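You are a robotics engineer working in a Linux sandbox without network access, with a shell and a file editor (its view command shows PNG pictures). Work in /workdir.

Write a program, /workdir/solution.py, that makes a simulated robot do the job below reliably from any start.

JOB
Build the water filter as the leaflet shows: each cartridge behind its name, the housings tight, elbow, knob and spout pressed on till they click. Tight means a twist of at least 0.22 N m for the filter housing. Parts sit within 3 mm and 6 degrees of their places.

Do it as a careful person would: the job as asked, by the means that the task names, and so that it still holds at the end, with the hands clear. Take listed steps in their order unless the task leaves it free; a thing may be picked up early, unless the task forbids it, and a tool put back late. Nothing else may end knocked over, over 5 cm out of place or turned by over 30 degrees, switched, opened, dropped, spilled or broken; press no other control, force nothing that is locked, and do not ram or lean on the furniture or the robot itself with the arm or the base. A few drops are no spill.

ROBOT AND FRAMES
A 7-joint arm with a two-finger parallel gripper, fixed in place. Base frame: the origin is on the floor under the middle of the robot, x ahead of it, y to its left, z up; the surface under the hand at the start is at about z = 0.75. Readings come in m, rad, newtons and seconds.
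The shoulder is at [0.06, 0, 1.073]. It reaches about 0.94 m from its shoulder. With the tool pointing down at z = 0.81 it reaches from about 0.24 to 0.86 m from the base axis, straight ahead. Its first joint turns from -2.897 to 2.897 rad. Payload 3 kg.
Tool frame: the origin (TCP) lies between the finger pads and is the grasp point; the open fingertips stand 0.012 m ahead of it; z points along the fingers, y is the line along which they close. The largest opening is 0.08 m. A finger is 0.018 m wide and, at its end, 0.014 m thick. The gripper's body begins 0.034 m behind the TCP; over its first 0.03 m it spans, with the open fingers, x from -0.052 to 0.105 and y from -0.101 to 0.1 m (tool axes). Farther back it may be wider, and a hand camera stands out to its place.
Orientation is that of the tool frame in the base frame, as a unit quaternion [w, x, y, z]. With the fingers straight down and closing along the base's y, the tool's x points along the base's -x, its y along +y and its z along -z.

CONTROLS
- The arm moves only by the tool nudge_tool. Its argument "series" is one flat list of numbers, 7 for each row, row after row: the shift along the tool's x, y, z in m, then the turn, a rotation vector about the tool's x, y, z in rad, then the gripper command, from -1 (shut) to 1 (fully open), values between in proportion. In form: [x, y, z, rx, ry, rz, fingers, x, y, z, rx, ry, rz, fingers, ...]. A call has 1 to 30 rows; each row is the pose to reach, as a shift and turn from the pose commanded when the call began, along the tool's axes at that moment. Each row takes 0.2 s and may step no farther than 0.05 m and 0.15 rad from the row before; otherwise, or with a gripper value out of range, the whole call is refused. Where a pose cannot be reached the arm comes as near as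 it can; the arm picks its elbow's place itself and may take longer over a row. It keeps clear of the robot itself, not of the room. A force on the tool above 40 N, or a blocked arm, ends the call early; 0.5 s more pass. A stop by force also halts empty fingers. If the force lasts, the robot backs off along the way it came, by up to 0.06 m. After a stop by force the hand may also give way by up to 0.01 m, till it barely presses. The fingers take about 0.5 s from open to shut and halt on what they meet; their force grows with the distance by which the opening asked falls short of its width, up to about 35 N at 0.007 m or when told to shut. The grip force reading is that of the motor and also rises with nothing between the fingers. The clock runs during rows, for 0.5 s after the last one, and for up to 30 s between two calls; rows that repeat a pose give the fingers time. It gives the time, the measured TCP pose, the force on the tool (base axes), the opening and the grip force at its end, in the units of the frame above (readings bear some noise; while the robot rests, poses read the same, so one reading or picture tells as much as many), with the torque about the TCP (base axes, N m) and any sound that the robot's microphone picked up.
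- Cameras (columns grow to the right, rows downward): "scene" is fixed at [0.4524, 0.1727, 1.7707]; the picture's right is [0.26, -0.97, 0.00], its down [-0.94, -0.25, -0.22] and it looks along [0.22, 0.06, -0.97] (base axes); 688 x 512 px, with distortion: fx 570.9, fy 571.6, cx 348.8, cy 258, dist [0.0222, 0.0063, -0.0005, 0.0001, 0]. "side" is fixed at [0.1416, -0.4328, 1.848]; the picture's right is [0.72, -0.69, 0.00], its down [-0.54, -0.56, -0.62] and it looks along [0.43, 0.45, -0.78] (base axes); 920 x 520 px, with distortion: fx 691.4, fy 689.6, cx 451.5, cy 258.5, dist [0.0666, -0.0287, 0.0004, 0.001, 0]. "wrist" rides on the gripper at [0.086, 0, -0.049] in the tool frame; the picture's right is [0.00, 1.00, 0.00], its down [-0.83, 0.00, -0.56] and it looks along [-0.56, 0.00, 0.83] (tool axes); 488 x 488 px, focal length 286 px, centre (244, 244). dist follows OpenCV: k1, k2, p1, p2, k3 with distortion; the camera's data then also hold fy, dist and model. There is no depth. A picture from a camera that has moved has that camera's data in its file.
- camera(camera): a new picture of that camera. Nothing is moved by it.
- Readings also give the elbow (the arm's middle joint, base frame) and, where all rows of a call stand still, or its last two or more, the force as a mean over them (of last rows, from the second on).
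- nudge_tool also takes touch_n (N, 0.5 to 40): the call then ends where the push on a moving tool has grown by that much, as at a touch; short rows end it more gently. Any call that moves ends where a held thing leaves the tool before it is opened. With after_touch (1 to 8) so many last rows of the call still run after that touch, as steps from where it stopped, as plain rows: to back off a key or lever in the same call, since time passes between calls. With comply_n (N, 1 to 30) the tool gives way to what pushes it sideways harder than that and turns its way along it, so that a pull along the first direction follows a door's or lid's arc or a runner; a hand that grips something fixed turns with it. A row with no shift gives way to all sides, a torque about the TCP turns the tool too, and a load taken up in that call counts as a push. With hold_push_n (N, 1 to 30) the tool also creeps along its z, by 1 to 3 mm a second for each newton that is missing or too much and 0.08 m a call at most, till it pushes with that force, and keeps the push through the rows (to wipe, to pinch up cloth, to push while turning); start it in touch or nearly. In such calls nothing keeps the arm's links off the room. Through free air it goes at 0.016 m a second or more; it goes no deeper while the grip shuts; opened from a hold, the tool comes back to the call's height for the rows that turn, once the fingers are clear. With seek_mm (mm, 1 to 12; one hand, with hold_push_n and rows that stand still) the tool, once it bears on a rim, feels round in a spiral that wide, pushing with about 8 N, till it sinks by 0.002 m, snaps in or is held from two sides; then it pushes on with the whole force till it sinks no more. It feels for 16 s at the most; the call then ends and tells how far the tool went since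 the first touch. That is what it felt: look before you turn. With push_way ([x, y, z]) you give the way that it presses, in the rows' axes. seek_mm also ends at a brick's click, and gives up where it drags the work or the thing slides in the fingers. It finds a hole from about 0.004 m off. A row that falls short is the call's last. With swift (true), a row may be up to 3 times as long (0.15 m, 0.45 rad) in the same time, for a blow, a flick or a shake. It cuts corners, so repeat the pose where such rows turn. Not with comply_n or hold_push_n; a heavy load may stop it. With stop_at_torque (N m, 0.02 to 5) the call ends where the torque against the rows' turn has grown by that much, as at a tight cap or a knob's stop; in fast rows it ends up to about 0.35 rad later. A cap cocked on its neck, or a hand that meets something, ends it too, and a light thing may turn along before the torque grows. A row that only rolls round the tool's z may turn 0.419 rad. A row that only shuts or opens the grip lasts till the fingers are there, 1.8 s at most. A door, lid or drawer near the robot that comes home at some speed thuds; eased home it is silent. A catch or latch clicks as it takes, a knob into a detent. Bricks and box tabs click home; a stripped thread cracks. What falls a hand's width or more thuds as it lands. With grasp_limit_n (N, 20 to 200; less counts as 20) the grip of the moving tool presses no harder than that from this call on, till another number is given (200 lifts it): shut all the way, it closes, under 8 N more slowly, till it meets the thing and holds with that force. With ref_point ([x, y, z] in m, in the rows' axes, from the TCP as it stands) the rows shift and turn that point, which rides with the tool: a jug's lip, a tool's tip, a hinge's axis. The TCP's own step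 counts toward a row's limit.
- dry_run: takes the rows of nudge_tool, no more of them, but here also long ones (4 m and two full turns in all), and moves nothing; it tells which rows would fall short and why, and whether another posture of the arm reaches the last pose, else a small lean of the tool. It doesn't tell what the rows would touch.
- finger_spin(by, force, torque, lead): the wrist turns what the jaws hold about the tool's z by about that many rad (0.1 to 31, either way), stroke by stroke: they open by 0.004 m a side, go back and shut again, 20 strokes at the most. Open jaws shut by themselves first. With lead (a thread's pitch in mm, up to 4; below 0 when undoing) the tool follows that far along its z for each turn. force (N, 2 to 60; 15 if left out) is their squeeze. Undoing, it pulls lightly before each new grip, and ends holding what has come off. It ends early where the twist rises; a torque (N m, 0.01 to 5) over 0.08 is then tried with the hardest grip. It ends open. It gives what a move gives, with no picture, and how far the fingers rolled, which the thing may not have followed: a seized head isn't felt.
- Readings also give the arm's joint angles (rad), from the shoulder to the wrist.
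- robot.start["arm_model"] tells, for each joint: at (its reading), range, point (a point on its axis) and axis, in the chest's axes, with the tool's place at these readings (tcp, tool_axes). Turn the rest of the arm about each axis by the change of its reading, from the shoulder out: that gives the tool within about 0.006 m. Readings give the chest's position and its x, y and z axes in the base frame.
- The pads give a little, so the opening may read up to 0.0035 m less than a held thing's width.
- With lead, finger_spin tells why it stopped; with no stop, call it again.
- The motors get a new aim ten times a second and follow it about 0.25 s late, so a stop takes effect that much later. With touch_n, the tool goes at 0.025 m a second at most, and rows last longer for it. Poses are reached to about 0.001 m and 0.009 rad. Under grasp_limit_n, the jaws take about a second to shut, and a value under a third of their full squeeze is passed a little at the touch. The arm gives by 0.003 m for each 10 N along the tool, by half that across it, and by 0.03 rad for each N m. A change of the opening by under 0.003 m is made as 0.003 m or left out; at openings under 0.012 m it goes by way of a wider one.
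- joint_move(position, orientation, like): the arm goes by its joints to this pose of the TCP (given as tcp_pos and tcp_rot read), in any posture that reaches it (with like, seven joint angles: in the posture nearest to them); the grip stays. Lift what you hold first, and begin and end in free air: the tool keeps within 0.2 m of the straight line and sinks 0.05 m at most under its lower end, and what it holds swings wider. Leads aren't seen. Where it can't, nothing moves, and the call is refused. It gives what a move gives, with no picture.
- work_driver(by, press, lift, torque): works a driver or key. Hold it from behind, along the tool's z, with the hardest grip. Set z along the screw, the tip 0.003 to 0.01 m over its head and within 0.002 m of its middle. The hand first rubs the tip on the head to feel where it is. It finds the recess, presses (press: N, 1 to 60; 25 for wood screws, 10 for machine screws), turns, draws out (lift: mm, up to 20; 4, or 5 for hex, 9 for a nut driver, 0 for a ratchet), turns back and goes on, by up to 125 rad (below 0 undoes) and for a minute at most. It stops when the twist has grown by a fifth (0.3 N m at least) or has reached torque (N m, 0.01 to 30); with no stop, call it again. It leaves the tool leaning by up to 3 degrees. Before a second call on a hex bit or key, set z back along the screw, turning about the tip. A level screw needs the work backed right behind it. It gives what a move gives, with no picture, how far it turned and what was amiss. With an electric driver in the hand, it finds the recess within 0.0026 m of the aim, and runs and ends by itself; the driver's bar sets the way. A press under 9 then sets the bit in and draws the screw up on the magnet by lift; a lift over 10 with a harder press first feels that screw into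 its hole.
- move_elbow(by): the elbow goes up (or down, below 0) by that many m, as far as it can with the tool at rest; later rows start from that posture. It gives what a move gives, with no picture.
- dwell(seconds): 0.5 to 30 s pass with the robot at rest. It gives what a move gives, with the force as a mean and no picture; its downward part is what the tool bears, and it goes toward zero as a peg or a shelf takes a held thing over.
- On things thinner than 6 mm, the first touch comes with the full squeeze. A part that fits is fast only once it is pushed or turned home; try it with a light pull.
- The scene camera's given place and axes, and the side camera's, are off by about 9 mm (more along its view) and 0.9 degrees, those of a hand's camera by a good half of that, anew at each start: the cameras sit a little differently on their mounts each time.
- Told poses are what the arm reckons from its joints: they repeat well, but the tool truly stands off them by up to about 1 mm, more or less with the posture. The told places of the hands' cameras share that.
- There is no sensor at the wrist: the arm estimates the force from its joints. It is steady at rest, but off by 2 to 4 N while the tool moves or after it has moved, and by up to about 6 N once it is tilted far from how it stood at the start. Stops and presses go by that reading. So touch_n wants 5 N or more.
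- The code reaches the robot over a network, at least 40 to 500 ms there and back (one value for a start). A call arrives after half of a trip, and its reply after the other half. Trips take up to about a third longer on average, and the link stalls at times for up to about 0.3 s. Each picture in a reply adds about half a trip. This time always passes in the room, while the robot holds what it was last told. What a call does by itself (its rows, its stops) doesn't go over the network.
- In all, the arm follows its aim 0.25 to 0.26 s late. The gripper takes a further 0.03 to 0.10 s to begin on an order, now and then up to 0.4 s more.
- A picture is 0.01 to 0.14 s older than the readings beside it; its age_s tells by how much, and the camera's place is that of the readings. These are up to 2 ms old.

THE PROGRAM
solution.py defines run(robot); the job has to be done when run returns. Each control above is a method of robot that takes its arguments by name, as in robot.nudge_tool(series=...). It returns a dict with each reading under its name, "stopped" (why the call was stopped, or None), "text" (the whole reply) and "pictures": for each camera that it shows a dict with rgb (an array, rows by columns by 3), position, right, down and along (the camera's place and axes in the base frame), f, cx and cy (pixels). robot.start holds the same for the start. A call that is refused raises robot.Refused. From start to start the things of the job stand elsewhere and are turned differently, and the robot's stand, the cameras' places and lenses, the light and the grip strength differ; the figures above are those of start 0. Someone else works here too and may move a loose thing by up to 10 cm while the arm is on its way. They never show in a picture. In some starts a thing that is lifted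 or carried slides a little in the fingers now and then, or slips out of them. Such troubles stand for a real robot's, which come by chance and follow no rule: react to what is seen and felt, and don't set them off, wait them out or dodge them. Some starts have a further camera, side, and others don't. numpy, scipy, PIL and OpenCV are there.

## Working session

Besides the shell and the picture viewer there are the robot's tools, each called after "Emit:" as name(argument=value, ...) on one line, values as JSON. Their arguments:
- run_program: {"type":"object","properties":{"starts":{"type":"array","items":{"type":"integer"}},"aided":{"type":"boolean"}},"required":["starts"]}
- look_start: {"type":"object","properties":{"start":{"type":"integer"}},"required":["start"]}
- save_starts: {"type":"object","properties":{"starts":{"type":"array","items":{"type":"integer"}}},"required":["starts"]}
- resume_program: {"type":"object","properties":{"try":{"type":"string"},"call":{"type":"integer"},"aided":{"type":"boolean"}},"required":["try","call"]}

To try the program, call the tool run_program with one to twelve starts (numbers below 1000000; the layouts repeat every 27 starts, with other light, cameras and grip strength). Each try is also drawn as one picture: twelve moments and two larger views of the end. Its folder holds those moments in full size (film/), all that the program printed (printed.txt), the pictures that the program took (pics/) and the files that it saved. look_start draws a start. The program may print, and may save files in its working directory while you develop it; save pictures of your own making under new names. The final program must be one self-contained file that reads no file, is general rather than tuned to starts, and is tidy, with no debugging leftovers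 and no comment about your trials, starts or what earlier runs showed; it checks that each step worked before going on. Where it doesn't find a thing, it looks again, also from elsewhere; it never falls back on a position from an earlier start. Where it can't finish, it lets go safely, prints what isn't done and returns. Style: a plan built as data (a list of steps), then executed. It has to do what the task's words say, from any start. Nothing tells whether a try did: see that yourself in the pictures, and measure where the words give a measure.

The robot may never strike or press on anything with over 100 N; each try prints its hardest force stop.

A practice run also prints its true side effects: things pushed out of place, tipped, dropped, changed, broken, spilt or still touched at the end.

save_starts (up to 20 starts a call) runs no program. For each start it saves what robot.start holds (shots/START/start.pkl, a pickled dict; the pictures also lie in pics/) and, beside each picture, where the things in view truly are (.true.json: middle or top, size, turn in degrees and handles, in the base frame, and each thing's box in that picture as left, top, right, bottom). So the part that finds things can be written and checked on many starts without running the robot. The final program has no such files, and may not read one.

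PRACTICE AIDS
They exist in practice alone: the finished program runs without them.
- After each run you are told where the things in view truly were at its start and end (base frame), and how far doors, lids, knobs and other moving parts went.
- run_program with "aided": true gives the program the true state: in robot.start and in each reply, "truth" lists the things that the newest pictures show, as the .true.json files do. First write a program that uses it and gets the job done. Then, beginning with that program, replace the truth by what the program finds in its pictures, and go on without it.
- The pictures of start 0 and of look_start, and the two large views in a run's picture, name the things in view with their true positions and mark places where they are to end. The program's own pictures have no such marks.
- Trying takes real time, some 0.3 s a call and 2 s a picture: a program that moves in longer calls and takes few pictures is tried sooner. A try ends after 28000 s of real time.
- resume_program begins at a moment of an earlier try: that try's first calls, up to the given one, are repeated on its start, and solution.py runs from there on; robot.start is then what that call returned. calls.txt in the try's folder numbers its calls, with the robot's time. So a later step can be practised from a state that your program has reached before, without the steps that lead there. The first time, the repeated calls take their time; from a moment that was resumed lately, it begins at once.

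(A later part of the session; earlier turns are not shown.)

```bash
cd /workdir; cat src/d_view.py src/e_search.py
```

```text
# ---------------------------------------------------------------------------------------------
# Pictures, and what a shape should look like in them
# ---------------------------------------------------------------------------------------------

class Body(NamedTuple):
    """A shape at a pose."""
    shape: Shape
    pose: np.ndarray


def skins(bodies):
    return np.vstack([np.empty((0, 3))] + [placed(pose, shape.skin) for shape, pose in bodies])


class Mount:
    """What is known of a camera's errors: its offset from the told pose, and the room's light."""

    def __init__(self):
        self.offset = np.eye(4)
        self.cast = np.zeros(2)

    def balance(self, views):
        """Takes the colour cast from the green boards."""
        hues = np.vstack([view.hues[view.colours["green"] > 0.5] for view in views])
        if len(hues) > 500:
            self.cast = np.median(hues, 0) - [0, 0.19]
        for view in views:
            del view.colours


def soft(value, threshold, width):
    return 0.5 + 0.5 * np.tanh((value - threshold) / width)


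class View:
    """One picture with its camera, its colours and its edges."""

    def __init__(self, picture, mount, fingers=()):
        self.mount = mount
        self.told = pose_of(picture["position"], Rotation.from_matrix(
            np.c_[picture["right"], picture["down"], picture["along"]]).as_rotvec())
        self.focal = picture["f"]
        self.centre = np.array([picture["cx"], picture["cy"]]) - 0.5
        self.rgb = np.asarray(picture["rgb"], np.float32)
        level = np.log(cv2.GaussianBlur(self.rgb, (0, 0), 0.7) + 20)
        grey = level.mean(2, keepdims=True)
        self.tone = grey + 2 * (level - grey)
        self.fingers = fingers
        self.masked_for, self.mask = None, None

    @property
    def open(self):
        """The part of the picture that the fingers and the border leave free."""
        if self.masked_for is not self.mount.offset:
            self.masked_for, self.mask = self.mount.offset, np.zeros(self.rgb.shape[:2], np.uint8)
            self.mask[3:-3, 3:-3] = 1
            for finger in self.fingers:
                outline = cv2.convexHull(self.project(finger).astype(np.int32))
                cv2.fillConvexPoly(self.mask, outline, 0)
                cv2.polylines(self.mask, [outline], True, 0, 7)
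        return self.mask

    @cached_property
    def hues(self):
        """Red over blue, and green over both, as logarithms."""
        red, green, blue = cv2.split(np.log(cv2.GaussianBlur(self.rgb, (0, 0), 1.0) + 5))
        return np.dstack([red - blue, green - (red + blue) / 2])

    def nearby(self, values, weights, reach):
        """The weighted mean of values about each pixel."""
        weights = np.float32(weights * self.open + 1e-4)
        sums = cv2.resize(np.dstack([values * weights, weights]), None, fx=0.125, fy=0.125,
                          interpolation=cv2.INTER_AREA)
        sums = cv2.GaussianBlur(sums, (0, 0), reach / 8) + 0.02 * cv2.GaussianBlur(sums, (0, 0), reach / 2)
        return cv2.resize(sums[..., 0] / sums[..., 1], self.open.shape[::-1])

    @cached_property
    def colours(self):
        """For each named colour, how well each pixel agrees with it."""
        warmth, greenness = cv2.split(self.hues - np.float32(self.mount.cast))
        smooth = cv2.GaussianBlur(self.rgb, (0, 0), 1.0)
        glare = soft(smooth[..., 0], 243, 4)
        blue = soft(-warmth, 0.28, 0.12)
        green = soft(greenness, 0.12, 0.04) * (1 - blue) * (1 - soft(warmth, 0.3, 0.1)) * (1 - glare)
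        wood = soft(warmth, 0.32, 0.03) * soft(-warmth, -0.6, 0.05) * soft(greenness, 0.02, 0.02)
        shade = np.maximum(self.nearby(warmth - 0.41 * wood / (wood + green + 1e-6), wood + green, 24), -0.04)
        warm = np.maximum(soft(warmth - shade, 0.21, 0.06), glare * soft(self.hues[..., 0], 0.06, 0.03))
        red = soft(warmth, 0.19, 0.06) * soft(-greenness, 0.08, 0.05)
        orange = soft(warmth, 0.7, 0.2) * (1 - red) * soft(-greenness, -0.22, 0.05)
        grit = warm * (1 - red) * (1 - green)
        wood = grit * (1 - soft(warmth - shade, 0.66, 0.1))
        grey = (1 - blue) * (1 - warm) * (1 - green) * (1 - red)
        brightness = np.log(smooth.mean(2) + 5)
        pale = soft(brightness - self.nearby(brightness, green + wood, 16), 0.27, 0.15)
        backdrop = np.log(cv2.medianBlur(np.uint8(smooth), 41) + np.float32(5))
        striking = soft(abs(np.log(smooth + 5) - backdrop).max(2), 0.2, 0.08) * (1 - blue) * (1 - red)
        return {"blue": blue, "green": green, "red": red, "orange": orange, "grit": grit,
                "wood": wood, "grey": grey, "white": grey * (0.4 + 0.6 * pale),
                "black": grey * (1 - 0.9 * pale), "chrome": np.maximum(0.7 * grey, striking)}

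    @cached_property
    def grain(self):
        """The edges as complex numbers: their strength, and twice their direction."""
        rise = cv2.Sobel(self.tone, -1, 1, 0) / 8 + 1j * cv2.Sobel(self.tone, -1, 0, 1) / 8
        grain = -(rise ** 2).sum(2) / ((abs(rise) ** 2).sum(2) + 0.06 ** 2)
        return ndimage.gaussian_filter(grain, 0.7).astype(np.complex64)

    @property
    def camera(self):
        return self.told @ self.mount.offset

    @property
    def eye(self):
        return self.camera[:3, 3]

    def project(self, points):
        camera = self.camera
        local = (points - camera[:3, 3]) @ camera[:3, :3]
        return self.centre + self.focal * local[..., :2] / np.maximum(local[..., 2:], 1e-3)

    def onto_level(self, pixels, height):
        rays = np.c_[(pixels - self.centre) / self.focal, np.ones(len(pixels))]
        rays = rays @ self.camera[:3, :3].T
        return self.eye + rays * (height - self.eye[2]) / np.minimum(rays[:, 2:], -1e-3)

    def index(self, pixels):
        """Where pixels lie in a flattened picture; those outside it go to its closed border."""
        rows, columns = self.rgb.shape[:2]
        return (np.clip(pixels[..., 1] + 0.5, 0, rows - 1).astype(np.int32) * columns
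                + np.clip(pixels[..., 0] + 0.5, 0, columns - 1).astype(np.int32))

    def cover(self, points):
        """Which pixels are taken up by surfaces, given as dense points."""
        covered = np.zeros(self.rgb.shape[:2], np.uint8)
        covered.ravel()[self.index(self.project(points))] = 1
        return cv2.morphologyEx(covered, cv2.MORPH_CLOSE, np.ones((5, 5), np.uint8))

    def shows(self, points):
        return self.open.ravel()[self.index(self.project(points))] > 0

    def takes_in(self, body):
        """Whether some of the body shows from near enough to be of use."""
        points = placed(body.pose, some(body.shape.skin, 30))
        return (self.shows(points) & (length(points - self.eye) < 0.56)).any()

    def directions(self, points, tangents):
        """Pixels of points, and the picture's unit vectors along their tangents."""
        pixels = self.project(points)
        return pixels, unit(self.project(points + 1e-4 * tangents) - pixels)


def contour(body, eye):
    """Points and tangents of a body's rims and of its sides as seen from the eye."""
    shape = body.shape
    centres, axes, radii = shape.sides[:, :3], shape.sides[:, 3:6], shape.sides[:, 6:]
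    toward = placed(np.linalg.inv(body.pose), eye[None]) - centres
    toward -= (toward * axes).sum(1, keepdims=True) * axes
    near = np.minimum(radii / (length(toward)[:, None] + 1e-9), 1)
    toward = unit(toward)
    aside = np.cross(axes, toward) * np.sqrt(1 - near ** 2)
    points = np.vstack([shape.rims[:, :3], centres + radii * (near * toward + aside),
                        centres + radii * (near * toward - aside)])
    return placed(body.pose, points), np.vstack([shape.rims[:, 3:], axes, axes]) @ body.pose[:3, :3].T


def hidden(points, eye, bodies):
    """Which points lie behind or inside the bodies."""
    covered = np.zeros(len(points), bool)
    sight = eye - points
    for shape, pose in bodies:
        middle = placed(pose, shape.middle[None])
        near = length(np.cross(middle - points, unit(sight))) < shape.size
        near &= ~covered
        if not near.any():
            continue
        start, way = (points[near] - pose[:3, 3]) @ pose[:3, :3], sight[near] @ pose[:3, :3] + 1e-9
        ends, axes, spans, radii = (shape.solids[:, :3], shape.solids[:, 3:6],
                                    shape.solids[:, 6], shape.solids[:, 7] - 0.3 * MM)
        along, climb = start @ axes.T - (ends * axes).sum(1), way @ axes.T + 1e-12
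        a = (way ** 2).sum(1)[:, None] - climb ** 2 + 1e-12
        b = (start * way).sum(1)[:, None] - way @ ends.T - along * climb
        c = ((start[:, None] - ends) ** 2).sum(2) - along ** 2 - radii ** 2
        root = np.sqrt(np.maximum(b * b - a * c, 0))
        low, high = (0.1 * MM - along) / climb, (spans - 0.1 * MM - along) / climb
        enter = np.maximum((-b - root) / a, np.minimum(low, high))
        leave = np.minimum((-b + root) / a, np.maximum(low, high))
        hit = (np.minimum(leave, 1) > np.maximum(enter, 0)).any(1)
        if shape.slab is not None:
            corner = shape.slab - 0.035 * shape.slab[2]
            low, high = (corner * [-1, -1, 0] - start) / way, (corner - start) / way
            hit |= np.maximum(low, high).min(1) > np.maximum(np.minimum(low, high).max(1), 0)
        covered[near] = hit
    return covered


# ---------------------------------------------------------------------------------------------
# Fitting shapes to edges
# ---------------------------------------------------------------------------------------------

class Guess:
    """A body, and how far it may shift and turn along a pivot's axes."""

    def __init__(self, body, pivot, doubt):
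        self.start, self.pivot, self.doubt = body, pivot, np.array(doubt, float)
        self.change = np.zeros(6)
        self.support = 0.0

    @property
    def pose(self):
        change = pose_of(self.change[:3], self.change[3:])
        return self.pivot @ change @ between(self.pivot, self.start.pose)

    @property
    def body(self):
        return Body(self.start.shape, self.pose)


def edges_across(view, pixels, along, steps):
    """How surely there is an edge at each step across each contour point."""
    across = along[:, ::-1] * [-1, 1]
    line = pixels[:, None] + steps[:, None] * across[:, None]
    rise = sum(side * cv2.remap(view.tone, np.float32(line + (side * 0.6 * across + k * along)[:, None]),
                                None, cv2.INTER_LINEAR, borderMode=cv2.BORDER_REPLICATE)
               for side in (-1, 1) for k in (-1.2, 0, 1.2))
    strength = length(rise) / 3
    peak = np.zeros_like(strength)
    peak[:, 1:-1] = (strength[:, 1:-1] >= strength[:, :-2]) & (strength[:, 1:-1] > strength[:, 2:])
    return peak * strength ** 2 / (strength ** 2 + 0.08 ** 2)


def fit(views, guesses, others=(), blur=4.0, mount=None):
    """Moves the guesses, and the camera's mount if given, until their contours lie on edges."""
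    doubts = [guess.doubt for guess in guesses] + [[6 * MM] * 3 + [0.7 * DEG] * 3] * bool(mount)
    stiffness = np.concatenate(doubts) ** -2.0
    for blur in [b for b in (8, 6, 4, 3, 2, 1.5, 1, 0.8, 0.8) if b <= blur]:
        steps = np.arange(-3 * blur - 1, 3 * blur + 1.01, 0.25)
        moving = [guess.body for guess in guesses]
        slopes, edges, owners = [], [], []
        for view in views:
            for number, (guess, body) in enumerate(zip(guesses, moving)):
                if not view.takes_in(body):
                    continue
                points, tangents = contour(body, view.eye)
                keep = view.shows(points)
                keep[keep] = ~hidden(points[keep], view.eye, [*others, *moving])
                if not keep.any():
                    continue
                points, camera = points[keep], view.camera
                pixels, along = view.directions(points, tangents[keep])
                local, across = (points - view.eye) @ camera[:3, :3], along[:, ::-1] * [-1, 1]
                pull = np.c_[across, -(across * local[:, :2]).sum(1) / local[:, 2]]
                pull *= view.focal / local[:, 2:]
                own = pull @ camera[:3, :3].T @ guess.pivot[:3, :3]
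                lever = (points - guess.pivot[:3, 3]) @ guess.pivot[:3, :3] - guess.change[:3]
                slope = np.zeros((len(points), len(stiffness)))
                slope[:, 6 * number:6 * number + 6] = np.c_[own, np.cross(lever, own)]
                if mount:
                    slope[:, -6:] = -np.c_[pull, np.cross(local, pull)]
                slopes.append(slope)
                edges.append(edges_across(view, pixels, along, steps))
                owners.append(np.full(len(points), number))
        if not slopes:
            return
        slopes, edges, owners = map(np.concatenate, (slopes, edges, owners))
        state = np.concatenate([guess.change for guess in guesses] + (
            [mount.offset[:3, 3], turn_of(mount.offset)] if mount else []))
        step = np.zeros(len(state))
        for _ in range(10):
            weights = edges * np.exp(-0.5 * ((steps - (slopes @ step)[:, None]) / blur) ** 2)
            total = weights.sum(1)
            trust = total / (total + 0.15)
            weighted = slopes.T * trust / (2 * blur ** 2)
            certainty = weighted @ slopes + np.diag(stiffness)
            step = np.linalg.solve(certainty, weighted @ (weights @ steps / (total + 1e-9))
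                                   - stiffness * state)
        state += step
        for number, guess in enumerate(guesses):
            guess.change, mine = state[6 * number:6 * number + 6], owners == number
            guess.support = float(np.minimum(total[mine], 1).mean()) if mine.any() else 0.0
        if mount:
            mount.offset = pose_of(state[-6:-3], state[-3:])


def support(views, body, others=()):
    """How well a body's edges are borne out just where it is."""
    guess = Guess(body, body.pose, [1e-6] * 6)
    fit(views, [guess], others, blur=0.8)
    return guess.support


# ---------------------------------------------------------------------------------------------
# Searching pictures for a thing
# ---------------------------------------------------------------------------------------------

def peaks(scores, places, apart, count):
    """Indices of the highest scores whose places lie apart."""
    chosen, left = [], np.argsort(-scores)
    while len(left) and len(chosen) < count:
        chosen.append(left[0])
        left = left[length(places[left] - places[left[0]]) > apart]
    return chosen


class Evidence:
    """What a view says for or against a thing, leaving out what known things explain."""

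    def __init__(self, view, known, plate=np.empty((0, 3))):
        self.view = view
        self.free = np.float32(view.open * (1 - view.cover(known))).ravel()
        self.on_plate = view.cover(plate).ravel()
        self.grain = self.free * view.grain.ravel()
        self.maps = {}

    def colour(self, name):
        """Agreement with a colour, or with "ground", for each pixel."""
        if name not in self.maps:
            colours = {key: picture.ravel() for key, picture in self.view.colours.items()}
            colours["ground"] = colours["green"] + colours["wood"] + self.on_plate * colours["grey"]
            doubtful = self.on_plate * (name in ("grey", "white", "black", "chrome"))
            self.maps[name] = np.float32(self.free * colours[name] * (1 - 0.45 * doubtful))
        return self.maps[name]

    def pixels_of(self, name):
        rows, columns = np.nonzero(self.colour(name).reshape(self.view.open.shape) > 0.5)
        return np.c_[columns, rows]

    def tally(self, points, names, offsets=np.zeros((1, 3))):
        """For coloured points at each offset: their agreement, and how many of them show."""
        view, camera = self.view, self.view.camera
        local = (np.float32(offsets @ camera[:3, :3])[:, None]
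                 + np.float32((points - camera[:3, 3]) @ camera[:3, :3]))
        where = view.index(np.float32(view.centre)
                           + view.focal * local[..., :2] / np.maximum(local[..., 2:], 1e-3))
        agreement = sum((self.colour(name)[where[:, names == name]].sum(1) for name in set(names)),
                        np.zeros(len(offsets)))
        return agreement, self.free[where].sum(1), np.full(len(offsets), len(points))

    def close_tally(self, body):
        """Tallies of a body's colours, of the ground around it and of its edges."""
        view, eye, (shape, pose) = self.view, self.view.eye, body
        coat, names = placed(pose, some(shape.coat, 300)), some(shape.coat_colour, 300)
        facing = ~hidden(coat + 2 * MM * unit(eye - coat), eye, [body])
        points, tangents = contour(body, eye)
        visible = ~hidden(points, eye, [body])
        points, tangents = points[visible], tangents[visible]
        aside = (3 * MM + 0.03 * shape.size) * unit(np.cross(tangents, eye - points))
        around = np.vstack([points + aside, points - aside])
        around = around[~hidden(around + 0.2 * unit(around - eye), eye, [body])]
        pixels, along = view.directions(points, tangents)
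        edge = view.index(pixels)
        agreement = (self.grain[edge] * (along @ [1, -1j]) ** 2).real.sum()
        return (self.tally(coat[facing], names[facing]),
                self.tally(around, np.full(len(around), shape.ground)),
                ([agreement], [self.free[edge].sum()], [len(edge)]))


def share(tallies):
    """The agreement over several views; a thing that hardly shows in any gets little."""
    agreement, seen, tried = np.swapaxes(tallies, 0, 1)
    return agreement.sum(0) / np.maximum(seen.sum(0), 0.6 * tried.mean(0) + 1e-6)


def likeness(evidence, body):
    """How much the pictures look like the body, from about 0 to 1."""
    tallies = [each.close_tally(body) for each in evidence if each.view.takes_in(body)]
    if not tallies:
        return 0.0
    colour, ground, edges = (share(part)[0] for part in zip(*tallies))
    return 0.5 * colour * (0.2 + 0.8 * ground) + 0.5 * edges * (0.3 + 0.7 * colour)


def glance(evidence, inside, names, around, ground, places):
    """A quick score at each place: the colours of some points, and ground at others."""
    colour = share([each.tally(inside, names, places) for each in evidence])
    return colour * (0.1 + share([each.tally(around, np.full(len(around), ground), places)
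                                  for each in evidence]))


def stances(evidence, kind, rest, grounds):
    """Promising poses of a thing in one of its rests. A ground is a height and a test of places."""
    shape, coat = kind.shape, placed(rest, kind.shape.coat)
    top = np.argmax(coat[:, 2] - 0.01 * length(coat - coat.mean(0)) - (shape.coat_colour == "chrome"))
    rest, anchor = shifted(rest, coat[top] * [-1, -1, 0]), coat[top] * Z
    places = [np.empty((0, 3))]
    for height, spans in grounds:
        seen = np.vstack([each.view.onto_level(each.pixels_of(shape.coat_colour[top]), height + anchor[2])
                          for each in evidence])
        cells = np.unique(np.round(seen[:, :2] / kind.spacing) @ [1, 1j]) * kind.spacing
        seen = np.c_[cells.real, cells.imag, np.full(len(cells), height)]
        places.append(seen[spans(seen)])
    places = np.vstack(places)
    around = some(Relief(placed(rest, shape.skin), -1).fringe(2 + (shape.size > 0.1)), 24)
    inside, names = placed(rest, some(shape.coat, 24)), some(shape.coat_colour, 24)
    peak, peak_names = anchor + 0.5 * kind.spacing * circle(Z, 3), shape.coat_colour[[top] * 3]
    yaws, weights = [0.0], 0.2 + share([each.tally(peak, peak_names, places) for each in evidence])
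    if not kind.spins_freely(rest):
        yaws = spread(0, 2 * np.pi, min(2 * kind.spacing / shape.size, 20 * DEG))[1:]
        halo = anchor + np.percentile(length(around[:, :2]), 25) * circle(Z, 12)
        scores = glance(evidence, peak, peak_names, halo, shape.ground, places)
        places, weights = places[np.argsort(-scores)[:800]], 1.0
    scores, poses = [], []
    for yaw in yaws:
        turn = turned(Z, yaw)
        score = weights * glance(evidence, placed(turn, inside), names, placed(turn, around),
                                 shape.ground, places)
        for best in peaks(score, places, 1.9 * kind.spacing, 3 + 20 // len(yaws)):
            scores.append(score[best])
            poses.append(shifted(turn @ rest, places[best]))
    return distinct(kind, np.array(scores), poses, 0.12, 20)


def distinct(kind, scores, poses, apart, count):
    """The best poses that differ from each other by some share of the thing's size."""
    shape = kind.shape
    marks = [placed(pose, shape.middle + shape.size * np.array([Z, -Z, Y * (not kind.round)])).ravel()
             for pose in poses]
    return [poses[k] for k in peaks(scores, np.array(marks), apart * shape.size, count)]


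def candidates(evidence, kind, grounds, count):
    """The likeliest poses of a kind of thing."""
    poses = [pose for rest in kind.rests for pose in stances(evidence, kind, rest, grounds)]
    scores = np.array([likeness(evidence, Body(kind.shape, pose)) for pose in poses])
    return distinct(kind, scores, poses, 0.3, count)
```

```bash
cd /workdir; cat src/f_bench.py
```

```text
# ---------------------------------------------------------------------------------------------
# The table as the robot knows it
# ---------------------------------------------------------------------------------------------

@dataclass(eq=False)
class Thing:
    """`pose` is where it was last seen, and `found` whether it is believed to be there still."""
    name: str
    kind: Kind
    pose: np.ndarray = None
    found: bool = False

    @property
    def body(self):
        return Body(self.kind.shape, self.pose)

    @property
    def middle(self):
        return placed(self.pose, self.kind.shape.middle[None])[0]

    @property
    def outline(self):
        return placed(self.pose, self.kind.shape.outline)

    def spans(self, places, margin=0.0):
        """Which places lie over its slab."""
        local = placed(np.linalg.inv(self.pose), places)
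        return (abs(local[:, :2]) < self.kind.shape.slab[:2] + margin).all(1)

    def guess(self, slack=8 * MM):
        """That it rests about where it was last seen."""
        rise, tilt = self.kind.play
        turn = 1e-4 if self.kind.spins_freely(self.pose) else slack / self.kind.shape.size
        return Guess(self.body, pose_of(self.middle), [slack, slack, rise, tilt, tilt, turn])


CAMERA = np.array([0.086, 0, -0.049])
SIGHT = unit(np.array([-0.36, 0, 0.93]))


def sightings():
    """Tool poses at the origin that look down on a place from all sides, at several slants."""
    downs = [-Z] + [np.sin(slant) * heading(side) - np.cos(slant) * Z
                    for slant in (18 * DEG, 34 * DEG) for side in np.arange(0, 360, 45) * DEG]
    tools = []
    for upright_tool in SPINS[::2] @ DOWNWARD:
        sight = upright_tool[:3, :3] @ SIGHT
        tools += [turned(unit(np.cross(sight, down)), np.arccos(min(sight @ down, 1))) @ upright_tool
                  for down in downs]
    return np.array(tools)


SIGHTINGS = sightings()


class Bench:
    """Looks at the table and keeps track of everything on it."""

    def __init__(self, robot, parts):
        self.robot, self.arm, self.mount = robot, Arm(robot), Mount()
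        self.base, self.loose = Thing("base", BASE), list(parts)
        self.boards = [Thing("board", BOARD), Thing("board", BOARD)]
        self.tray, self.holders = None, []
        self.held, self.grip = None, None
        self.heaps, self.clear = np.empty((2, 0, 3))
        self.fence = np.array([[1, 0, -2.0]])

    # What is known ---------------------------------------------------------------------------

    def things(self, *without):
        return [thing for thing in (self.base, *self.loose, *self.boards)
                if thing.found and thing not in without]

    @property
    def in_hand(self):
        """The pose of what the hand holds, in the tool's frame."""
        return np.linalg.inv(self.grip.tool)

    def bodies(self, *without):
        if self.held:
            self.held.pose = self.arm.pose @ self.in_hand
        return [thing.body for thing in self.things(*without)]

    def load(self):
        """The outline of what the hand holds, in the tool's frame."""
        return placed(self.in_hand, self.held.kind.shape.outline) if self.held else np.empty((0, 3))

    def relief(self, *without, heaps=True, wary=True):
        """The height map. A wary one is high everywhere while anything is unaccounted for."""
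        points = [skins(self.bodies(self.held, *without)), [[0.5, 0, TABLE]], *[self.heaps] * heaps]
        complete = all(thing.found for thing in (self.base, *self.loose))
        return Relief(np.vstack(points), TABLE + 0.19 if wary and not complete else TABLE)

    def indoors(self, outlines, margin=0.04):
        """Which outlines stay over the table as far as it was seen; beyond it there may be walls."""
        return (outlines[..., :2] @ self.fence[:, :2].T + self.fence[:, 2]).max((-1, -2)) < -margin

    def join_to_base(self, thing, seat):
        self.loose.remove(thing)
        self.base.kind = replace(self.base.kind,
                                 shape=self.base.kind.shape.joined(thing.kind.shape, seat))

    # Looking ---------------------------------------------------------------------------------

    def go(self, tool):
        self.arm.travel(tool, self.relief(), self.load())

    def snap(self):
        fingers = finger_points(self.arm.pose[None], self.arm.width)[0]
        picture = self.robot.camera(camera="wrist")["pictures"]["wrist"]
        return View(picture, self.mount, np.split(fingers, 2))

    def look_at(self, points, distance, earlier=(), subject=None, roll=None):
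        """A view of the points from a free and easy place, and from a new side if possible.

        `roll` asks for a spin of the hand, from the one that has the camera toward the robot."""
        linkage, target = self.arm.linkage, (points.min(0) + points.max(0)) / 2
        tools = np.tile(SIGHTINGS, (3, 1, 1))
        distances = distance + np.repeat([0, 0.06, 0.14], len(SIGHTINGS))
        sights = tools[:, :3, :3] @ SIGHT
        eyes = target - distances[:, None] * sights
        tools[:, :3, 3] = eyes - tools[:, :3, :3] @ CAMERA
        joints, margins, forearms = linkage.solve(tools)
        outlines = np.concatenate([placed(tools, np.vstack([HAND[::3], self.load()])), forearms,
                                   finger_points(tools, self.arm.width)[:, ::3]], 1)
        leans, spins = lean_and_spin(tools)
        costs = (20 * (distances - distance) + 2 * length(leans) ** 2
                 + 0.3 * abs(joints[:, 6] - self.arm.reading["joint angles"][6])
                 + 60 * np.maximum(linkage.stretch(tools) - Linkage.EASY_REACH, 0)
                 + 100 * (margins < 0.15) + 1000 * (self.relief().gap(outlines) < 20 * MM)
                 + 1000 * ~self.indoors(outlines[:, ::5]))
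        if roll is not None:
            costs += 2 * wrapped(spins - linkage.azimuth(target) - roll) ** 2
        for view in earlier:
            costs += 5 * np.exp(-(length(unit(target - view.eye) - sights) / 0.45) ** 2)
        others, best = self.bodies(subject, self.held), np.argsort(costs)[:60]
        costs = costs[best] + [12 * hidden(some(points, 60), eyes[k], others).mean() for k in best]
        if costs.min() >= 1000:
            raise Mishap("there is no room to look from")
        self.go(self.arm.within_reach(tools[best[np.argmin(costs)]]))
        return self.snap()

    def look_at_thing(self, thing, earlier=(), roll=None):
        return self.look_at(thing.outline, 0.25 + 0.35 * thing.kind.shape.size, earlier, thing, roll)

    def evidence(self, views, thing, on_base=False):
        """What the views say about one thing, given all the others."""
        if thing in self.boards:
            known = skins(board.body for board in self.boards if board.found and board is not thing)
            return [Evidence(view, known) for view in views]
        if not on_base or self.base not in self.things(thing):
            return [Evidence(view, skins(self.bodies(thing, *self.boards))) for view in views]
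        base, flat = skins([self.base.body]), self.base.kind.shape.skin[:, 2] == PLATE_TOP * MM
        known = np.vstack([skins(self.bodies(thing, self.base, *self.boards)), base[~flat]])
        return [Evidence(view, known, base[flat]) for view in views]

    def evidence_at(self, views, thing):
        """What the views say about a thing about the place where it is believed to be."""
        on_base = self.base.found and self.base.spans(thing.middle[None], 0.02)[0]
        return self.evidence(views, thing, on_base)

    def likeness(self, thing, views):
        return likeness(self.evidence_at(views, thing), thing.body)

    def merit(self, thing, guess, evidence, lenience=1.0):
        """How good a fit of the thing is; zero if it cannot be the thing."""
        shape, score = thing.kind.shape, likeness(evidence, guess.body)
        if score < lenience * thing.kind.likely:
            return 0.0
        if shape.slab is None and (guess.support < lenience * 0.42 or self.relief(
                thing, heaps=False, wary=False).buried(placed(guess.pose, shape.outline)) > 0.3):
            return 0.0
        return score + 0.5 * guess.support

    def refine(self, thing, views, slack=8 * MM, blur=4.0):
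        """Fits a thing to the views."""
        guess = thing.guess(slack)
        fit(views, [guess], self.bodies(thing), blur)
        thing.pose = guess.pose
        return guess

    def support(self, thing, views):
        return support(views, thing.body, self.bodies(thing))

    # Finding things --------------------------------------------------------------------------

    def grounds(self, thing, on_base, allowed):
        """The heights at which a thing may rest, each with a test of the places that it spans."""
        slabs = [slab for slab in ([self.base] if on_base else self.boards)
                 if slab.found and thing.kind.shape.slab is None]

        def on_table(places):
            return allowed(places) & ~np.any([slab.spans(places, -0.03) for slab in slabs], 0)

        return [(TABLE, on_table)] * (not on_base) + [
            (TABLE + slab.kind.shape.slab[2],
             lambda places, slab=slab: allowed(places) & slab.spans(places, 0.03)) for slab in slabs]

    def search(self, thing, views, near=None, within=0.2):
        """The pose at which the views show a thing best, if they show it, and its merit."""
        def allowed(places):
            inside = abs(self.arm.linkage.radius(places) - 0.6) < 0.37
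            return inside if near is None else inside & (length((places - near)[:, :2]) < within)

        kind, others = thing.kind, self.bodies(thing)
        best, most = None, 0.0
        for on_base in (False, True):
            grounds = self.grounds(thing, on_base, allowed)
            if grounds and best is None:
                evidence = self.evidence(views, thing, on_base)
                for pose in candidates(evidence, kind, grounds, 5):
                    guess = replace(thing, pose=pose).guess(3 * kind.spacing)
                    fit(views, [guess], others, blur=kind.spacing / (0.75 * MM))
                    merit = self.merit(thing, guess, evidence)
                    if merit > most:
                        best, most = guess.pose, merit
        return best, most

    def spot(self, thing, views, near=None):
        """Takes a thing's pose from the views, and tells whether they show it."""
        pose, _ = self.search(thing, views, near)
        thing.found = pose is not None
        if thing.found:
            thing.pose = pose
        return thing.found

    def find(self, thing):
        """Looks for a thing about its last place, and then all over the table."""
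        thing.found, views = False, []
        if thing.pose is not None:
            near = np.r_[thing.middle[:2], TABLE + 0.02]
            for _ in range(4):
                views.append(self.look_at(near + 0.08 * circle(Z, 20), 0.34, views))
                if len(views) > 1 and self.spot(thing, views, near):
                    return views
        for depth in (0.0, -0.2, 0.12):
            views += self.sweep(depth, 0.3)
            if self.spot(thing, views):
                return views
        raise Mishap(f"the {thing.name} is nowhere to be seen")

    def find_missing(self):
        for thing in (self.base, *self.loose):
            if not thing.found:
                self.find(thing)

    def locate(self, thing):
        """Makes sure of a thing and its neighbours with a fresh look; returns views that show it."""
        for _ in range(4):
            self.find_missing()
            views = [self.look_at_thing(thing)]
            if not thing.kind.round:
                views.append(self.look_at_thing(thing, views))
            if not self.has_stayed(thing, views):
                views = self.find(thing)[-2:]
                views.append(self.look_at_thing(thing, views))
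                thing.found = self.has_stayed(thing, views)
            self.review(views[-1], thing)
            if all(each.found for each in (self.base, *self.loose)):
                return views
        raise Mishap(f"the {thing.name} could not be made out")

    def has_stayed(self, thing, views):
        """Whether the views show a thing about where it was. Its pose is brought up to date."""
        before, guess = thing.middle, self.refine(thing, views, 4 * MM)
        merit = self.merit(thing, guess, self.evidence_at(views, thing), lenience=0.85)
        rival, rival_merit = self.search(thing, views, before, 0.15)
        if rival_merit > merit + 0.04:
            thing.pose = rival
        return max(merit, rival_merit) > 0 and length(thing.middle - before) < 0.02

    def review(self, view, *without):
        """Notices which things in plain sight are no longer where they were."""
        for thing in self.things(self.held, *self.boards, *without):
            points = thing.outline
            plain = view.shows(points) & ~hidden(points, view.eye, self.bodies(thing))
            if plain.mean() > 0.6 and length(thing.middle - view.eye) < 0.45:
                if self.likeness(thing, [view]) < 0.75 * thing.kind.likely:
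                    thing.found = False

    # Getting to know the table ---------------------------------------------------------------

    def work_area(self):
        """Places on the table where the fixed camera sees the green of the boards."""
        for camera in ("scene", "side"):
            if camera in self.robot.start["pictures"]:
                view = View(self.robot.start["pictures"][camera], Mount())
                red, green, blue = cv2.split(np.log(cv2.GaussianBlur(view.rgb, (0, 0), 2) + 8))
                mask = ndimage.binary_opening(green - np.maximum(red, blue) > 0.05, iterations=3)
                places = view.onto_level(np.argwhere(mask)[:, ::-1], TABLE)
                places = places[self.arm.linkage.radius(places) < 1.0]
                if len(places) > 300:
                    return places
        return np.array([0.6 * heading(angle) + TABLE * Z for angle in spread(-0.9, 0.9, 0.1)])

    def sweep(self, depth=0.0, wider=0.0):
        """Views along a line across the work area, `depth` beyond its middle."""
        linkage, places = self.arm.linkage, self.work_area()
        low, high = np.percentile(linkage.azimuth(places), [3, 97])
        ahead, foot = (low + high) / 2, np.r_[linkage.shoulder[:2], TABLE]
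        depth += np.percentile((places - foot) @ heading(ahead), [3, 97]).mean() + 0.04
        views = []
        for azimuth in spread(low + 0.12 - wider, high - 0.12 + wider, 0.17 / depth):
            target = foot + min(depth / np.cos(min(abs(azimuth - ahead), 1.0)), 0.85) * heading(azimuth)
            tool = turned(Z, (ahead + azimuth) / 2) @ turned(Y, 0.25) @ DOWNWARD
            sight = unit(SIGHT - 0.22 * X)
            tool = self.arm.within_reach(shifted(tool, target - tool[:3, :3] @ (CAMERA + 0.4 * sight)))
            if self.indoors(placed(tool, HAND)):
                self.go(tool)
                views.append(self.snap())
        return views

    def map_table(self, views):
        """Notes where the table ends, where it is clear, and heaps for what else lies on it."""
        axis, known = np.arange(-1.2, 1.2, 0.01), skins(self.bodies(*self.boards))
        cells = lattice(axis, axis, [TABLE])
        seen, ground = np.zeros((2, len(cells)))
        for view in views:
            close = length(cells - view.eye) < 0.62
            evidence, where = Evidence(view, known), view.index(view.project(cells[close]))
            seen[close] += evidence.free[where]
            ground[close] += evidence.colour("ground")[where]
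        bare, covered = (np.reshape(mask, (len(axis), -1)) for mask in (
            ground > 0.35 * seen, (seen > 0) & (ground <= 0.35 * seen)))
        areas = ndimage.label(ndimage.binary_opening(bare, iterations=2))[0].ravel()
        sizes = np.bincount(areas)
        table = cells[(areas > 0) & (sizes[areas] > 0.2 * sizes[1:].max(initial=0))]
        self.fence = ConvexHull(np.vstack([table, 0.35 * circle(Z, 12)])[:, :2]).equations
        covered = ndimage.binary_opening(covered, iterations=1)
        inward = 0.01 * ndimage.distance_transform_edt(~bare).ravel()
        heaps = (cells + np.minimum(1.5 * inward, 0.27)[:, None] * Z)[
            covered.ravel() & (self.arm.linkage.radius(cells) > 0.45) & self.indoors(cells[:, None], -0.01)]
        self.heaps = (heaps[:, None] + lattice(*[spread(-4 * MM, 4 * MM, 4 * MM)] * 2, [0])).reshape(-1, 3)
        self.clear = cells[ndimage.binary_erosion(bare, iterations=6).ravel()]

    def calibrate(self):
        """Learns the camera's offset by fitting the base to views from all round."""
        for _ in range(3):
            views = []
            for roll in (1.5, 0, -1.5, -2.7):
                views.append(self.look_at_thing(self.base, views, roll))
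            if self.spot(self.base, views[-2:]):
                guess = self.base.guess(15 * MM)
                fit(views, [guess], blur=8, mount=self.mount)
                self.base.pose = guess.pose
                if min(self.support(self.base, [view]) for view in views) > 0.3:
                    return views
                self.mount.offset = np.eye(4)
            else:
                self.find(self.base)
        raise Mishap("the base could not be made out from close by")

    def note_holders(self):
        """The housings' board has two holders along the side that the housings leave free."""
        housings = [thing.middle for thing in self.things() if thing.kind is HOUSING]
        boards = [board for board in self.boards
                  if housings and board.found and board.spans(np.array(housings)).sum() > 1]
        if boards:
            self.tray = tray = boards[0]
            row, robot = placed(np.linalg.inv(tray.pose), [np.median(housings, 0), self.arm.linkage.shoulder])
            self.holders = [pose_of(np.multiply(at, [-np.sign(robot[0]), -np.sign(row[1]), 1]) * MM)
                            for at in HOLDERS]
            for holder in self.holders:
                tray.kind = replace(tray.kind, shape=tray.kind.shape.joined(HOLDER, holder))

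    def survey(self):
        """Finds the base, the boards and the parts."""
        wide = self.sweep()
        self.mount.balance(wide)
        self.map_table(wide)
        if not self.spot(self.base, wide):
            wide = self.find(self.base)
        around, close = self.calibrate(), []
        for board in self.boards:
            if self.spot(board, wide + around):
                for roll in (-1.5, 1.5):
                    close.append(self.look_at(board.outline + 0.03 * Z, 0.33, close[-1:], board, roll))
        for thing in sorted(self.loose, key=lambda thing: (thing.kind.stemmed, -thing.kind.shape.size * thing.kind.round)):
            self.spot(thing, close + wide)
        self.note_holders()
        things = self.things()
        guesses = [thing.guess() for thing in things]
        fit(around + close, guesses, blur=2, mount=self.mount)
        for thing, guess in zip(things, guesses):
            thing.pose = guess.pose
        self.map_table(wide + around + close)
        for thing in self.loose:
            if thing.kind.stemmed:
                self.locate(thing)
        return True
```

```bash
cd /workdir; cat src/g_route.py src/h_hand.py
```

```text
# ---------------------------------------------------------------------------------------------
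# Choosing grips, and stops on the way where one grip cannot do
# ---------------------------------------------------------------------------------------------

BACK_OUT = pose_of(-0.04 * Z)
REGRIP_COST = 8.0
DEAD_END_COST = 200.0


class Place(NamedTuple):
    """A pose on a carrier (None: the table), and the depth by which a part goes into it."""
    carrier: Thing
    local: np.ndarray
    depth: float = 0.0

    @property
    def pose(self):
        return self.local if self.carrier is None else self.carrier.pose @ self.local


class Room:
    """Rates tool poses by the room about the hand and the arm, and by how easily they are reached."""

    def __init__(self, bench, *without):
        self.bench, self.linkage = bench, bench.arm.linkage
        self.firm, self.heaped = bench.relief(*without, heaps=False), bench.relief(*without)

    def costs(self, tools, openings):
        """Infinite where the tool cannot stand, or cannot back out along the fingers."""
        costs = np.full(len(tools), np.inf)
        tilts = np.arccos(np.clip(-tools[:, 2, 2], -1, 1))
        stretch = np.maximum(self.linkage.stretch(tools), self.linkage.stretch(tools @ BACK_OUT))
        worth = np.flatnonzero((tilts < 68 * DEG) & (abs(tools[:, 2, 1]) < 0.24) & (stretch < Linkage.REACH))
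        for batch in np.array_split(worth, 1 + len(worth) // 300):
            if len(batch):
                costs[batch] = self.crowding(tools[batch], openings[batch])
        return (costs + 1.5 * tilts ** 2 + 10 * tools[:, 2, 1] ** 2
                + 100 * np.maximum(stretch - Linkage.EASY_REACH, 0))

    def crowding(self, tools, openings):
        costs = np.full(len(tools), np.inf)
        fingers, hand = finger_points(tools, openings), placed(tools, HAND)
        free = np.flatnonzero(self.firm.gap(fingers) > 0.5 * MM)
        free = free[self.firm.gap(hand[free]) > 3 * MM]
        if len(free):
            _, margins, forearms = self.linkage.solve(tools[free])
            back = BACK_OUT[2, 3] * tools[free, None, :3, 2]
            fingers, body = fingers[free], np.concatenate([hand[free], forearms], 1)
            near = np.minimum(self.firm.gap(fingers + 5 * MM * Z), self.firm.gap(fingers + back / 2))
            wide = np.minimum(self.firm.gap(body), self.firm.gap(body + back))
            wide = np.minimum(wide, self.firm.gap(fingers + back) + 2 * MM)
            sound = (margins > 0.08) & (wide > 3 * MM) & self.bench.indoors(body[:, ::7] + back, 0.02)
            brushing = np.maximum(6 * MM - self.heaped.gap(body), 0)
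            costs[free[sound]] = (8 * np.exp(-np.maximum(near, -MM) / (2.5 * MM))
                                  + 12 * np.exp(-np.maximum(wide, 0) / (4 * MM))
                                  + 150 * brushing + 10 * np.maximum(0.35 - margins, 0))[sound]
        return costs

    def rate(self, kind, poses):
        """For a part at each pose: the cost of each grip, and its best spin about its own axis."""
        spins = SPINS if kind.round else SPINS[:1]
        holds, _, openings, _ = (np.array(column)[:, None] for column in zip(*kind.grips))
        tools = np.array(poses)[:, None, None] @ spins @ holds
        costs = self.costs(tools.reshape(-1, 4, 4), np.broadcast_to(openings, tools.shape[:3]).ravel())
        costs = costs.reshape(tools.shape[:3])
        return costs.min(2), spins[costs.argmin(2)]


class Route:
    """The cheapest way of a part to its place, with up to three stops to change the grip."""

    def __init__(self, bench, thing, goal):
        self.bench, self.thing, self.kind, self.goal = bench, thing, thing.kind, goal
        if bench.held is thing:
            self.kind = replace(self.kind, grips=[bench.grip, *self.kind.grips])
        self.room = Room(bench, thing)
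        self.own = np.array([grip.cost for grip in self.kind.grips])
        (direct,), (self.goal_spins,) = self.room.rate(self.kind, [goal.pose])
        self.direct = direct + self.own

    def stops(self):
        """Places to leave the part at, each with the pose that it then rests in."""
        bench, kind, stops = self.bench, self.kind, []
        if kind.stemmed:
            for holder in bench.holders:
                places = [Place(bench.tray, holder @ pose_of(2 * MM * Z) @ spin, 14 * MM) for spin in SPINS]
                stops += [(place, place.pose) for place in places]
        spot = self.free_spot()
        for rest in kind.rests[kind.stemmed:3] if spot is not None else ():
            for yaw in SPINS[:1] if kind.spins_freely(rest) else SPINS[::2]:
                for tilt in (0, -30 * DEG, 30 * DEG) if kind.squat else (0,):
                    poses = [yaw @ rest @ turned(Y, angle) for angle in (tilt, 0)]
                    left, lying_pose = (shifted(pose, spot - self.footing(pose)) for pose in poses)
                    stops.append((Place(None, left), lying_pose))
        outline = kind.shape.outline
        return [(place, rests) for place, rests in stops
                if self.room.firm.gap(placed(place.pose, outline) + (place.depth + 2 * MM) * Z) > 0]

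    def footing(self, pose):
        """The point under the part's middle, level with its lowest point."""
        points = placed(pose, self.kind.shape.skin)
        return np.r_[points[:, :2].mean(0), points[:, 2].min()]

    def free_spot(self):
        """A bare place on the table, within easy reach and far from everything."""
        bench, cells = self.bench, self.bench.clear
        if not len(cells):
            return None
        others = np.vstack([some(bench.heaps, 500) if len(bench.heaps) else bench.heaps,
                            *(thing.outline for thing in bench.things(self.thing))])
        room = KDTree(others[:, :2]).query(cells[:, :2])[0]
        return cells[np.argmax(np.minimum(room, 0.13) - 0.5 * abs(bench.arm.linkage.radius(cells) - 0.45))]

    @cached_property
    def detour(self):
        """For each grip: the cost by way of the best stop, and that stop."""
        stops = self.stops()
        if not stops:
            return np.full(len(self.own), np.inf), [None] * len(self.own)
        leaving, spins = self.room.rate(self.kind, [place.pose for place, _ in stops])
        taking, settled = leaving.copy(), [k for k, (place, rests) in enumerate(stops)
                                           if not np.allclose(place.pose, rests)]
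        if settled:
            taking[settled] = self.room.rate(self.kind, [stops[k][1] for k in settled])[0]
            leaving[settled] += 3
        onward = self.direct
        for _ in range(3):
            rest_of_way = np.minimum((taking + onward).min(1, keepdims=True), DEAD_END_COST)
            costs = leaving + rest_of_way + REGRIP_COST + self.own
            onward = np.minimum(self.direct, costs.min(0))
        return costs.min(0), [stops[k][0]._replace(local=stops[k][0].local @ spins[k, grip])
                              for grip, k in enumerate(costs.argmin(0))]

    def first_grip(self):
        """The grip to take the part with."""
        (costs,), (spins,) = self.room.rate(self.kind, [self.thing.pose])
        totals = costs + self.direct
        if totals.min() > costs.min() + REGRIP_COST + 2 and np.isfinite(costs).any():
            totals = np.minimum(totals, costs + self.detour[0])
        if totals.min() > DEAD_END_COST:
            raise Mishap("no grip leads to its place")
        best = int(np.argmin(totals))
        grip = self.kind.grips[best]
        return grip._replace(tool=spins[best] @ grip.tool)

    def destination(self, give_up=False):
        """Where to go with the part as it is held: to the goal or, giving that up, to a stop."""
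        direct = np.inf if give_up else self.direct[0]
        if direct > REGRIP_COST + 2 and self.detour[0][0] < direct:
            return self.detour[1][0]
        if not np.isfinite(direct):
            raise Mishap("there is no room to put it down")
        return self.goal._replace(local=self.goal.local @ self.goal_spins[0])


# ---------------------------------------------------------------------------------------------
# Taking, carrying and fastening
# ---------------------------------------------------------------------------------------------

TIGHTENING_TORQUE = 0.32
THREAD_PITCH = 3.0
SLIDES = [np.array([aside * MM, 0, down * MM, 0, pitch * DEG, 0]) for aside, down, pitch in (
    (0, 0, 0), (0, 6, 0), (0, 12, 0), (-6, 0, 0), (6, 0, 0), (0, 0, -8), (0, 0, 8), (0, 0, -16), (0, 0, 16))]


class Hold:
    """Follows a part in the fingers by how its look changes from the moment of the grasp.

    A part is taken to slide downward, unless the picture leaves no doubt that it went aside."""

    def __init__(self, kind, in_hand, tool, view):
        self.shape, self.downward = kind.shape, self.downward_in(tool)
        first = self.appearance(tool @ in_hand, tool, view, (2 * MM, 2 * MM))
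        self.bias, self.clarity = between(first.pose, tool @ in_hand), first.support

    @staticmethod
    def downward_in(tool):
        return np.arctan2(-tool[2, 0], -tool[2, 2])

    def appearance(self, pose, tool, view, leeway, slide=None):
        """The fit to a view: a close one, or a loose one that begins with the part slid."""
        guess = Guess(Body(self.shape, pose), tool @ turned(Y, self.downward),
                      [leeway[0], 0.5 * MM, leeway[1], 2 * DEG, 3 * DEG, 3 * DEG])
        if slide is not None:
            guess.change, guess.doubt = slide, guess.doubt * [1, 1, 2, 1, 3, 1]
        fit([view], [guess], blur=2 if slide is None else 6)
        return guess

    def update(self, in_hand, tool, view):
        """The part's pose in the tool's frame, given where it was before."""
        swing, self.downward = self.downward_in(tool) - self.downward, self.downward_in(tool)
        across_sight = length(unit(tool[:3, 3] - view.eye)[:2])
        likely = (0.03 + np.array([np.sin(swing) ** 2, 2 * across_sight ** 6])) * MM
        pose = tool @ in_hand @ np.linalg.inv(self.bias)
        best = self.appearance(pose, tool, view, likely)
        for leeway, gain in ((likely, 0.1), ((3 * MM, 2 * MM), 0.3)):
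            if best.support < self.clarity - gain:
                rival = max((self.appearance(pose, tool, view, leeway, slide) for slide in SLIDES),
                            key=lambda guess: guess.support)
                if rival.support > best.support + gain:
                    best = rival
        if best.support < support([view], Body(self.shape, pose)) + 0.15:
            return in_hand
        return between(tool, best.pose @ self.bias)


class Hand:
    """What the hand can do with things. Each action checks itself, and raises Mishap if amiss."""

    def __init__(self, bench):
        self.bench, self.arm, self.hold = bench, bench.arm, None

    def approach(self, thing, grip, views):
        """Brings the open fingers round a thing, after a last look from just before it."""
        bench, arm = self.bench, self.arm
        arm.set_fingers(grip.opening)
        bench.go(thing.pose @ grip.tool @ BACK_OUT)
        view = bench.snap()
        bench.refine(thing, [*views, view], 2 * MM)
        if bench.support(thing, [view]) < 0.25:
            thing.found = False
            raise Mishap("it is not where it was seen")
        tool = thing.pose @ grip.tool
        arm.move_freely(tool @ pose_of(-0.03 * Z))
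        if arm.feel(tool) > 2.5 * MM:
            arm.move(tool @ BACK_OUT)
            raise Mishap("the fingers met something on their way to it")

    def grasp(self, thing, grip, views):
        bench, arm = self.bench, self.arm
        self.approach(thing, grip, views)
        arm.set_fingers(0)
        if abs(arm.width - grip.width) > 3 * MM:
            self.back_out(grip.opening)
            raise Mishap("the fingers did not close on it as they should")
        bench.held, bench.grip = thing, grip
        self.hold = Hold(thing.kind, bench.in_hand, arm.pose, bench.snap())

    def rise(self, height):
        arm = self.arm
        return arm.move(arm.within_reach(shifted(arm.pose, height * Z)), 0.006)

    def back_out(self, opening):
        arm = self.arm
        arm.set_fingers(opening)
        arm.expect_free(arm.move(arm.within_reach(arm.pose @ BACK_OUT), 0.008))

    def let_go(self, opening=None):
        bench = self.bench
        bench.held.pose, bench.held = self.arm.pose @ bench.in_hand, None
        self.back_out(opening or bench.grip.opening)

    def check_hold(self, view):
        """Sees how the part sits in the fingers. Returns how far it has strayed."""
        bench, before = self.bench, self.bench.load()
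        in_hand = self.hold.update(bench.in_hand, self.arm.pose, view)
        bench.grip = bench.grip._replace(tool=np.linalg.inv(in_hand))
        return length(bench.load() - before).max()

    def over(self, place, height):
        """The tool's pose that has the part at some height over a place."""
        return shifted(place.pose, height * Z) @ self.bench.grip.tool

    def aim(self, place):
        """Checks by sight both the hold and the thing that the part is to go on."""
        bench, view = self.bench, self.bench.snap()
        if self.check_hold(view) > 6 * MM:
            raise Mishap("it has slid in the fingers")
        if place.carrier:
            bench.refine(place.carrier, [view], 2 * MM)
            if bench.support(place.carrier, [view]) < 0.25:
                place.carrier.found = False
                raise Mishap(f"the {place.carrier.name} is not where it was seen")

    def bring(self, place):
        """Carries the part to just above a place."""
        bench, arm = self.bench, self.arm
        low = self.over(place, place.depth + 5 * MM)
        outline = np.vstack([placed(low, np.vstack([HAND, bench.load()])),
                             *finger_points(low[None], arm.width)])
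        bench.go(arm.within_reach(shifted(low, max(bench.relief().lift_to_clear(outline), 0) * Z)))
        self.aim(place)
        arm.move_freely(self.over(place, place.depth + 5 * MM), 0.01)
        self.aim(place)
        arm.move_freely(self.over(place, place.depth + 4 * MM))

    def drop(self, place):
        """Lets a ring fall over its boss; the fingers part no more than the pin allows."""
        self.arm.feel(self.over(place, 0))
        self.let_go(9 * MM)

    def height_over(self, place):
        return (self.arm.pose - self.over(place, 0))[2, 3]

    def stand(self, place):
        """Lowers the part until it stands, and lets go."""
        arm = self.arm
        if place.depth > 0.03:
            if arm.feel(self.over(place, 12 * MM)) > 3 * MM:
                raise Mishap("it caught on its way down")
            self.aim(place)
            arm.move(self.over(place, 11 * MM))
        arm.feel(self.over(place, -4 * MM))
        if place.depth and self.height_over(place) > 6 * MM:
            arm.push_down(8, 5 * MM)
        if self.height_over(place) > 6 * MM:
            raise Mishap("it came to rest too high")
        self.let_go()

    def press(self, place):
        """Pushes the part in, harder each time, until it clicks, and lets go."""
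        arm = self.arm
        arm.feel(shifted(arm.pose, -(self.height_over(place) + 3 * MM) * Z), 6)
        if self.height_over(place) > 4 * MM and not arm.clicked:
            arm.push_down(16, 3 * MM)
        for force, seek in ((16, 0), (24, 0), (30, 3 * MM), (30, 0)):
            if not arm.clicked:
                if self.height_over(place) > place.depth - 3 * MM:
                    raise Mishap("it did not find its way in")
                arm.push_down(force, seek)
        self.let_go()

    def tighten(self, thing):
        """Screws a standing housing down until the twist is reached."""
        bench, arm = self.bench, self.arm
        (costs,), (spins,) = Room(bench, thing).rate(replace(thing.kind, grips=[CAP_GRIP]), [thing.pose])
        if not np.isfinite(costs[0]):
            raise Mishap("its cap is out of reach")
        tool = thing.pose @ spins[0] @ CAP_GRIP.tool
        arm.set_fingers(CAP_GRIP.opening)
        bench.go(tool @ BACK_OUT)
        if arm.feel(tool) > 2.5 * MM:
            raise Mishap("the fingers met something on their way to its cap")
        for _ in range(3):
            stopped = arm.note(bench.robot.finger_spin(by=16, force=30, torque=TIGHTENING_TORQUE,
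                                                       lead=THREAD_PITCH))
            if stopped:
                break
        self.back_out(CAP_GRIP.opening)
        if "rose to the torque" not in (stopped or ""):
            raise Mishap(f"it did not come tight ({stopped})")

    def slide(self, thing, shift, views):
        """Slides a thing along the table."""
        bench, arm = self.bench, self.arm
        costs = Room(bench).rate(thing.kind, [thing.pose])[0][0] + [grip.cost for grip in thing.kind.grips]
        if not np.isfinite(costs).any():
            raise Mishap(f"there is no way to grip the {thing.name}")
        grip = thing.kind.grips[np.argmin(costs)]
        self.grasp(thing, grip, views)
        try:
            arm.expect_free(arm.move(shifted(arm.pose, shift), 0.005))
        finally:
            self.let_go()

    def recover(self):
        """Gets the hand back into free air, and notes a part that it has lost."""
        bench, arm = self.bench, self.arm
        if bench.held and arm.width < bench.grip.width / 2:
            lost, bench.held = bench.held, None
            lost.pose, lost.found = arm.pose @ bench.in_hand, False
            arm.note(bench.robot.dwell(seconds=2))
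        self.rise(0.025)
```

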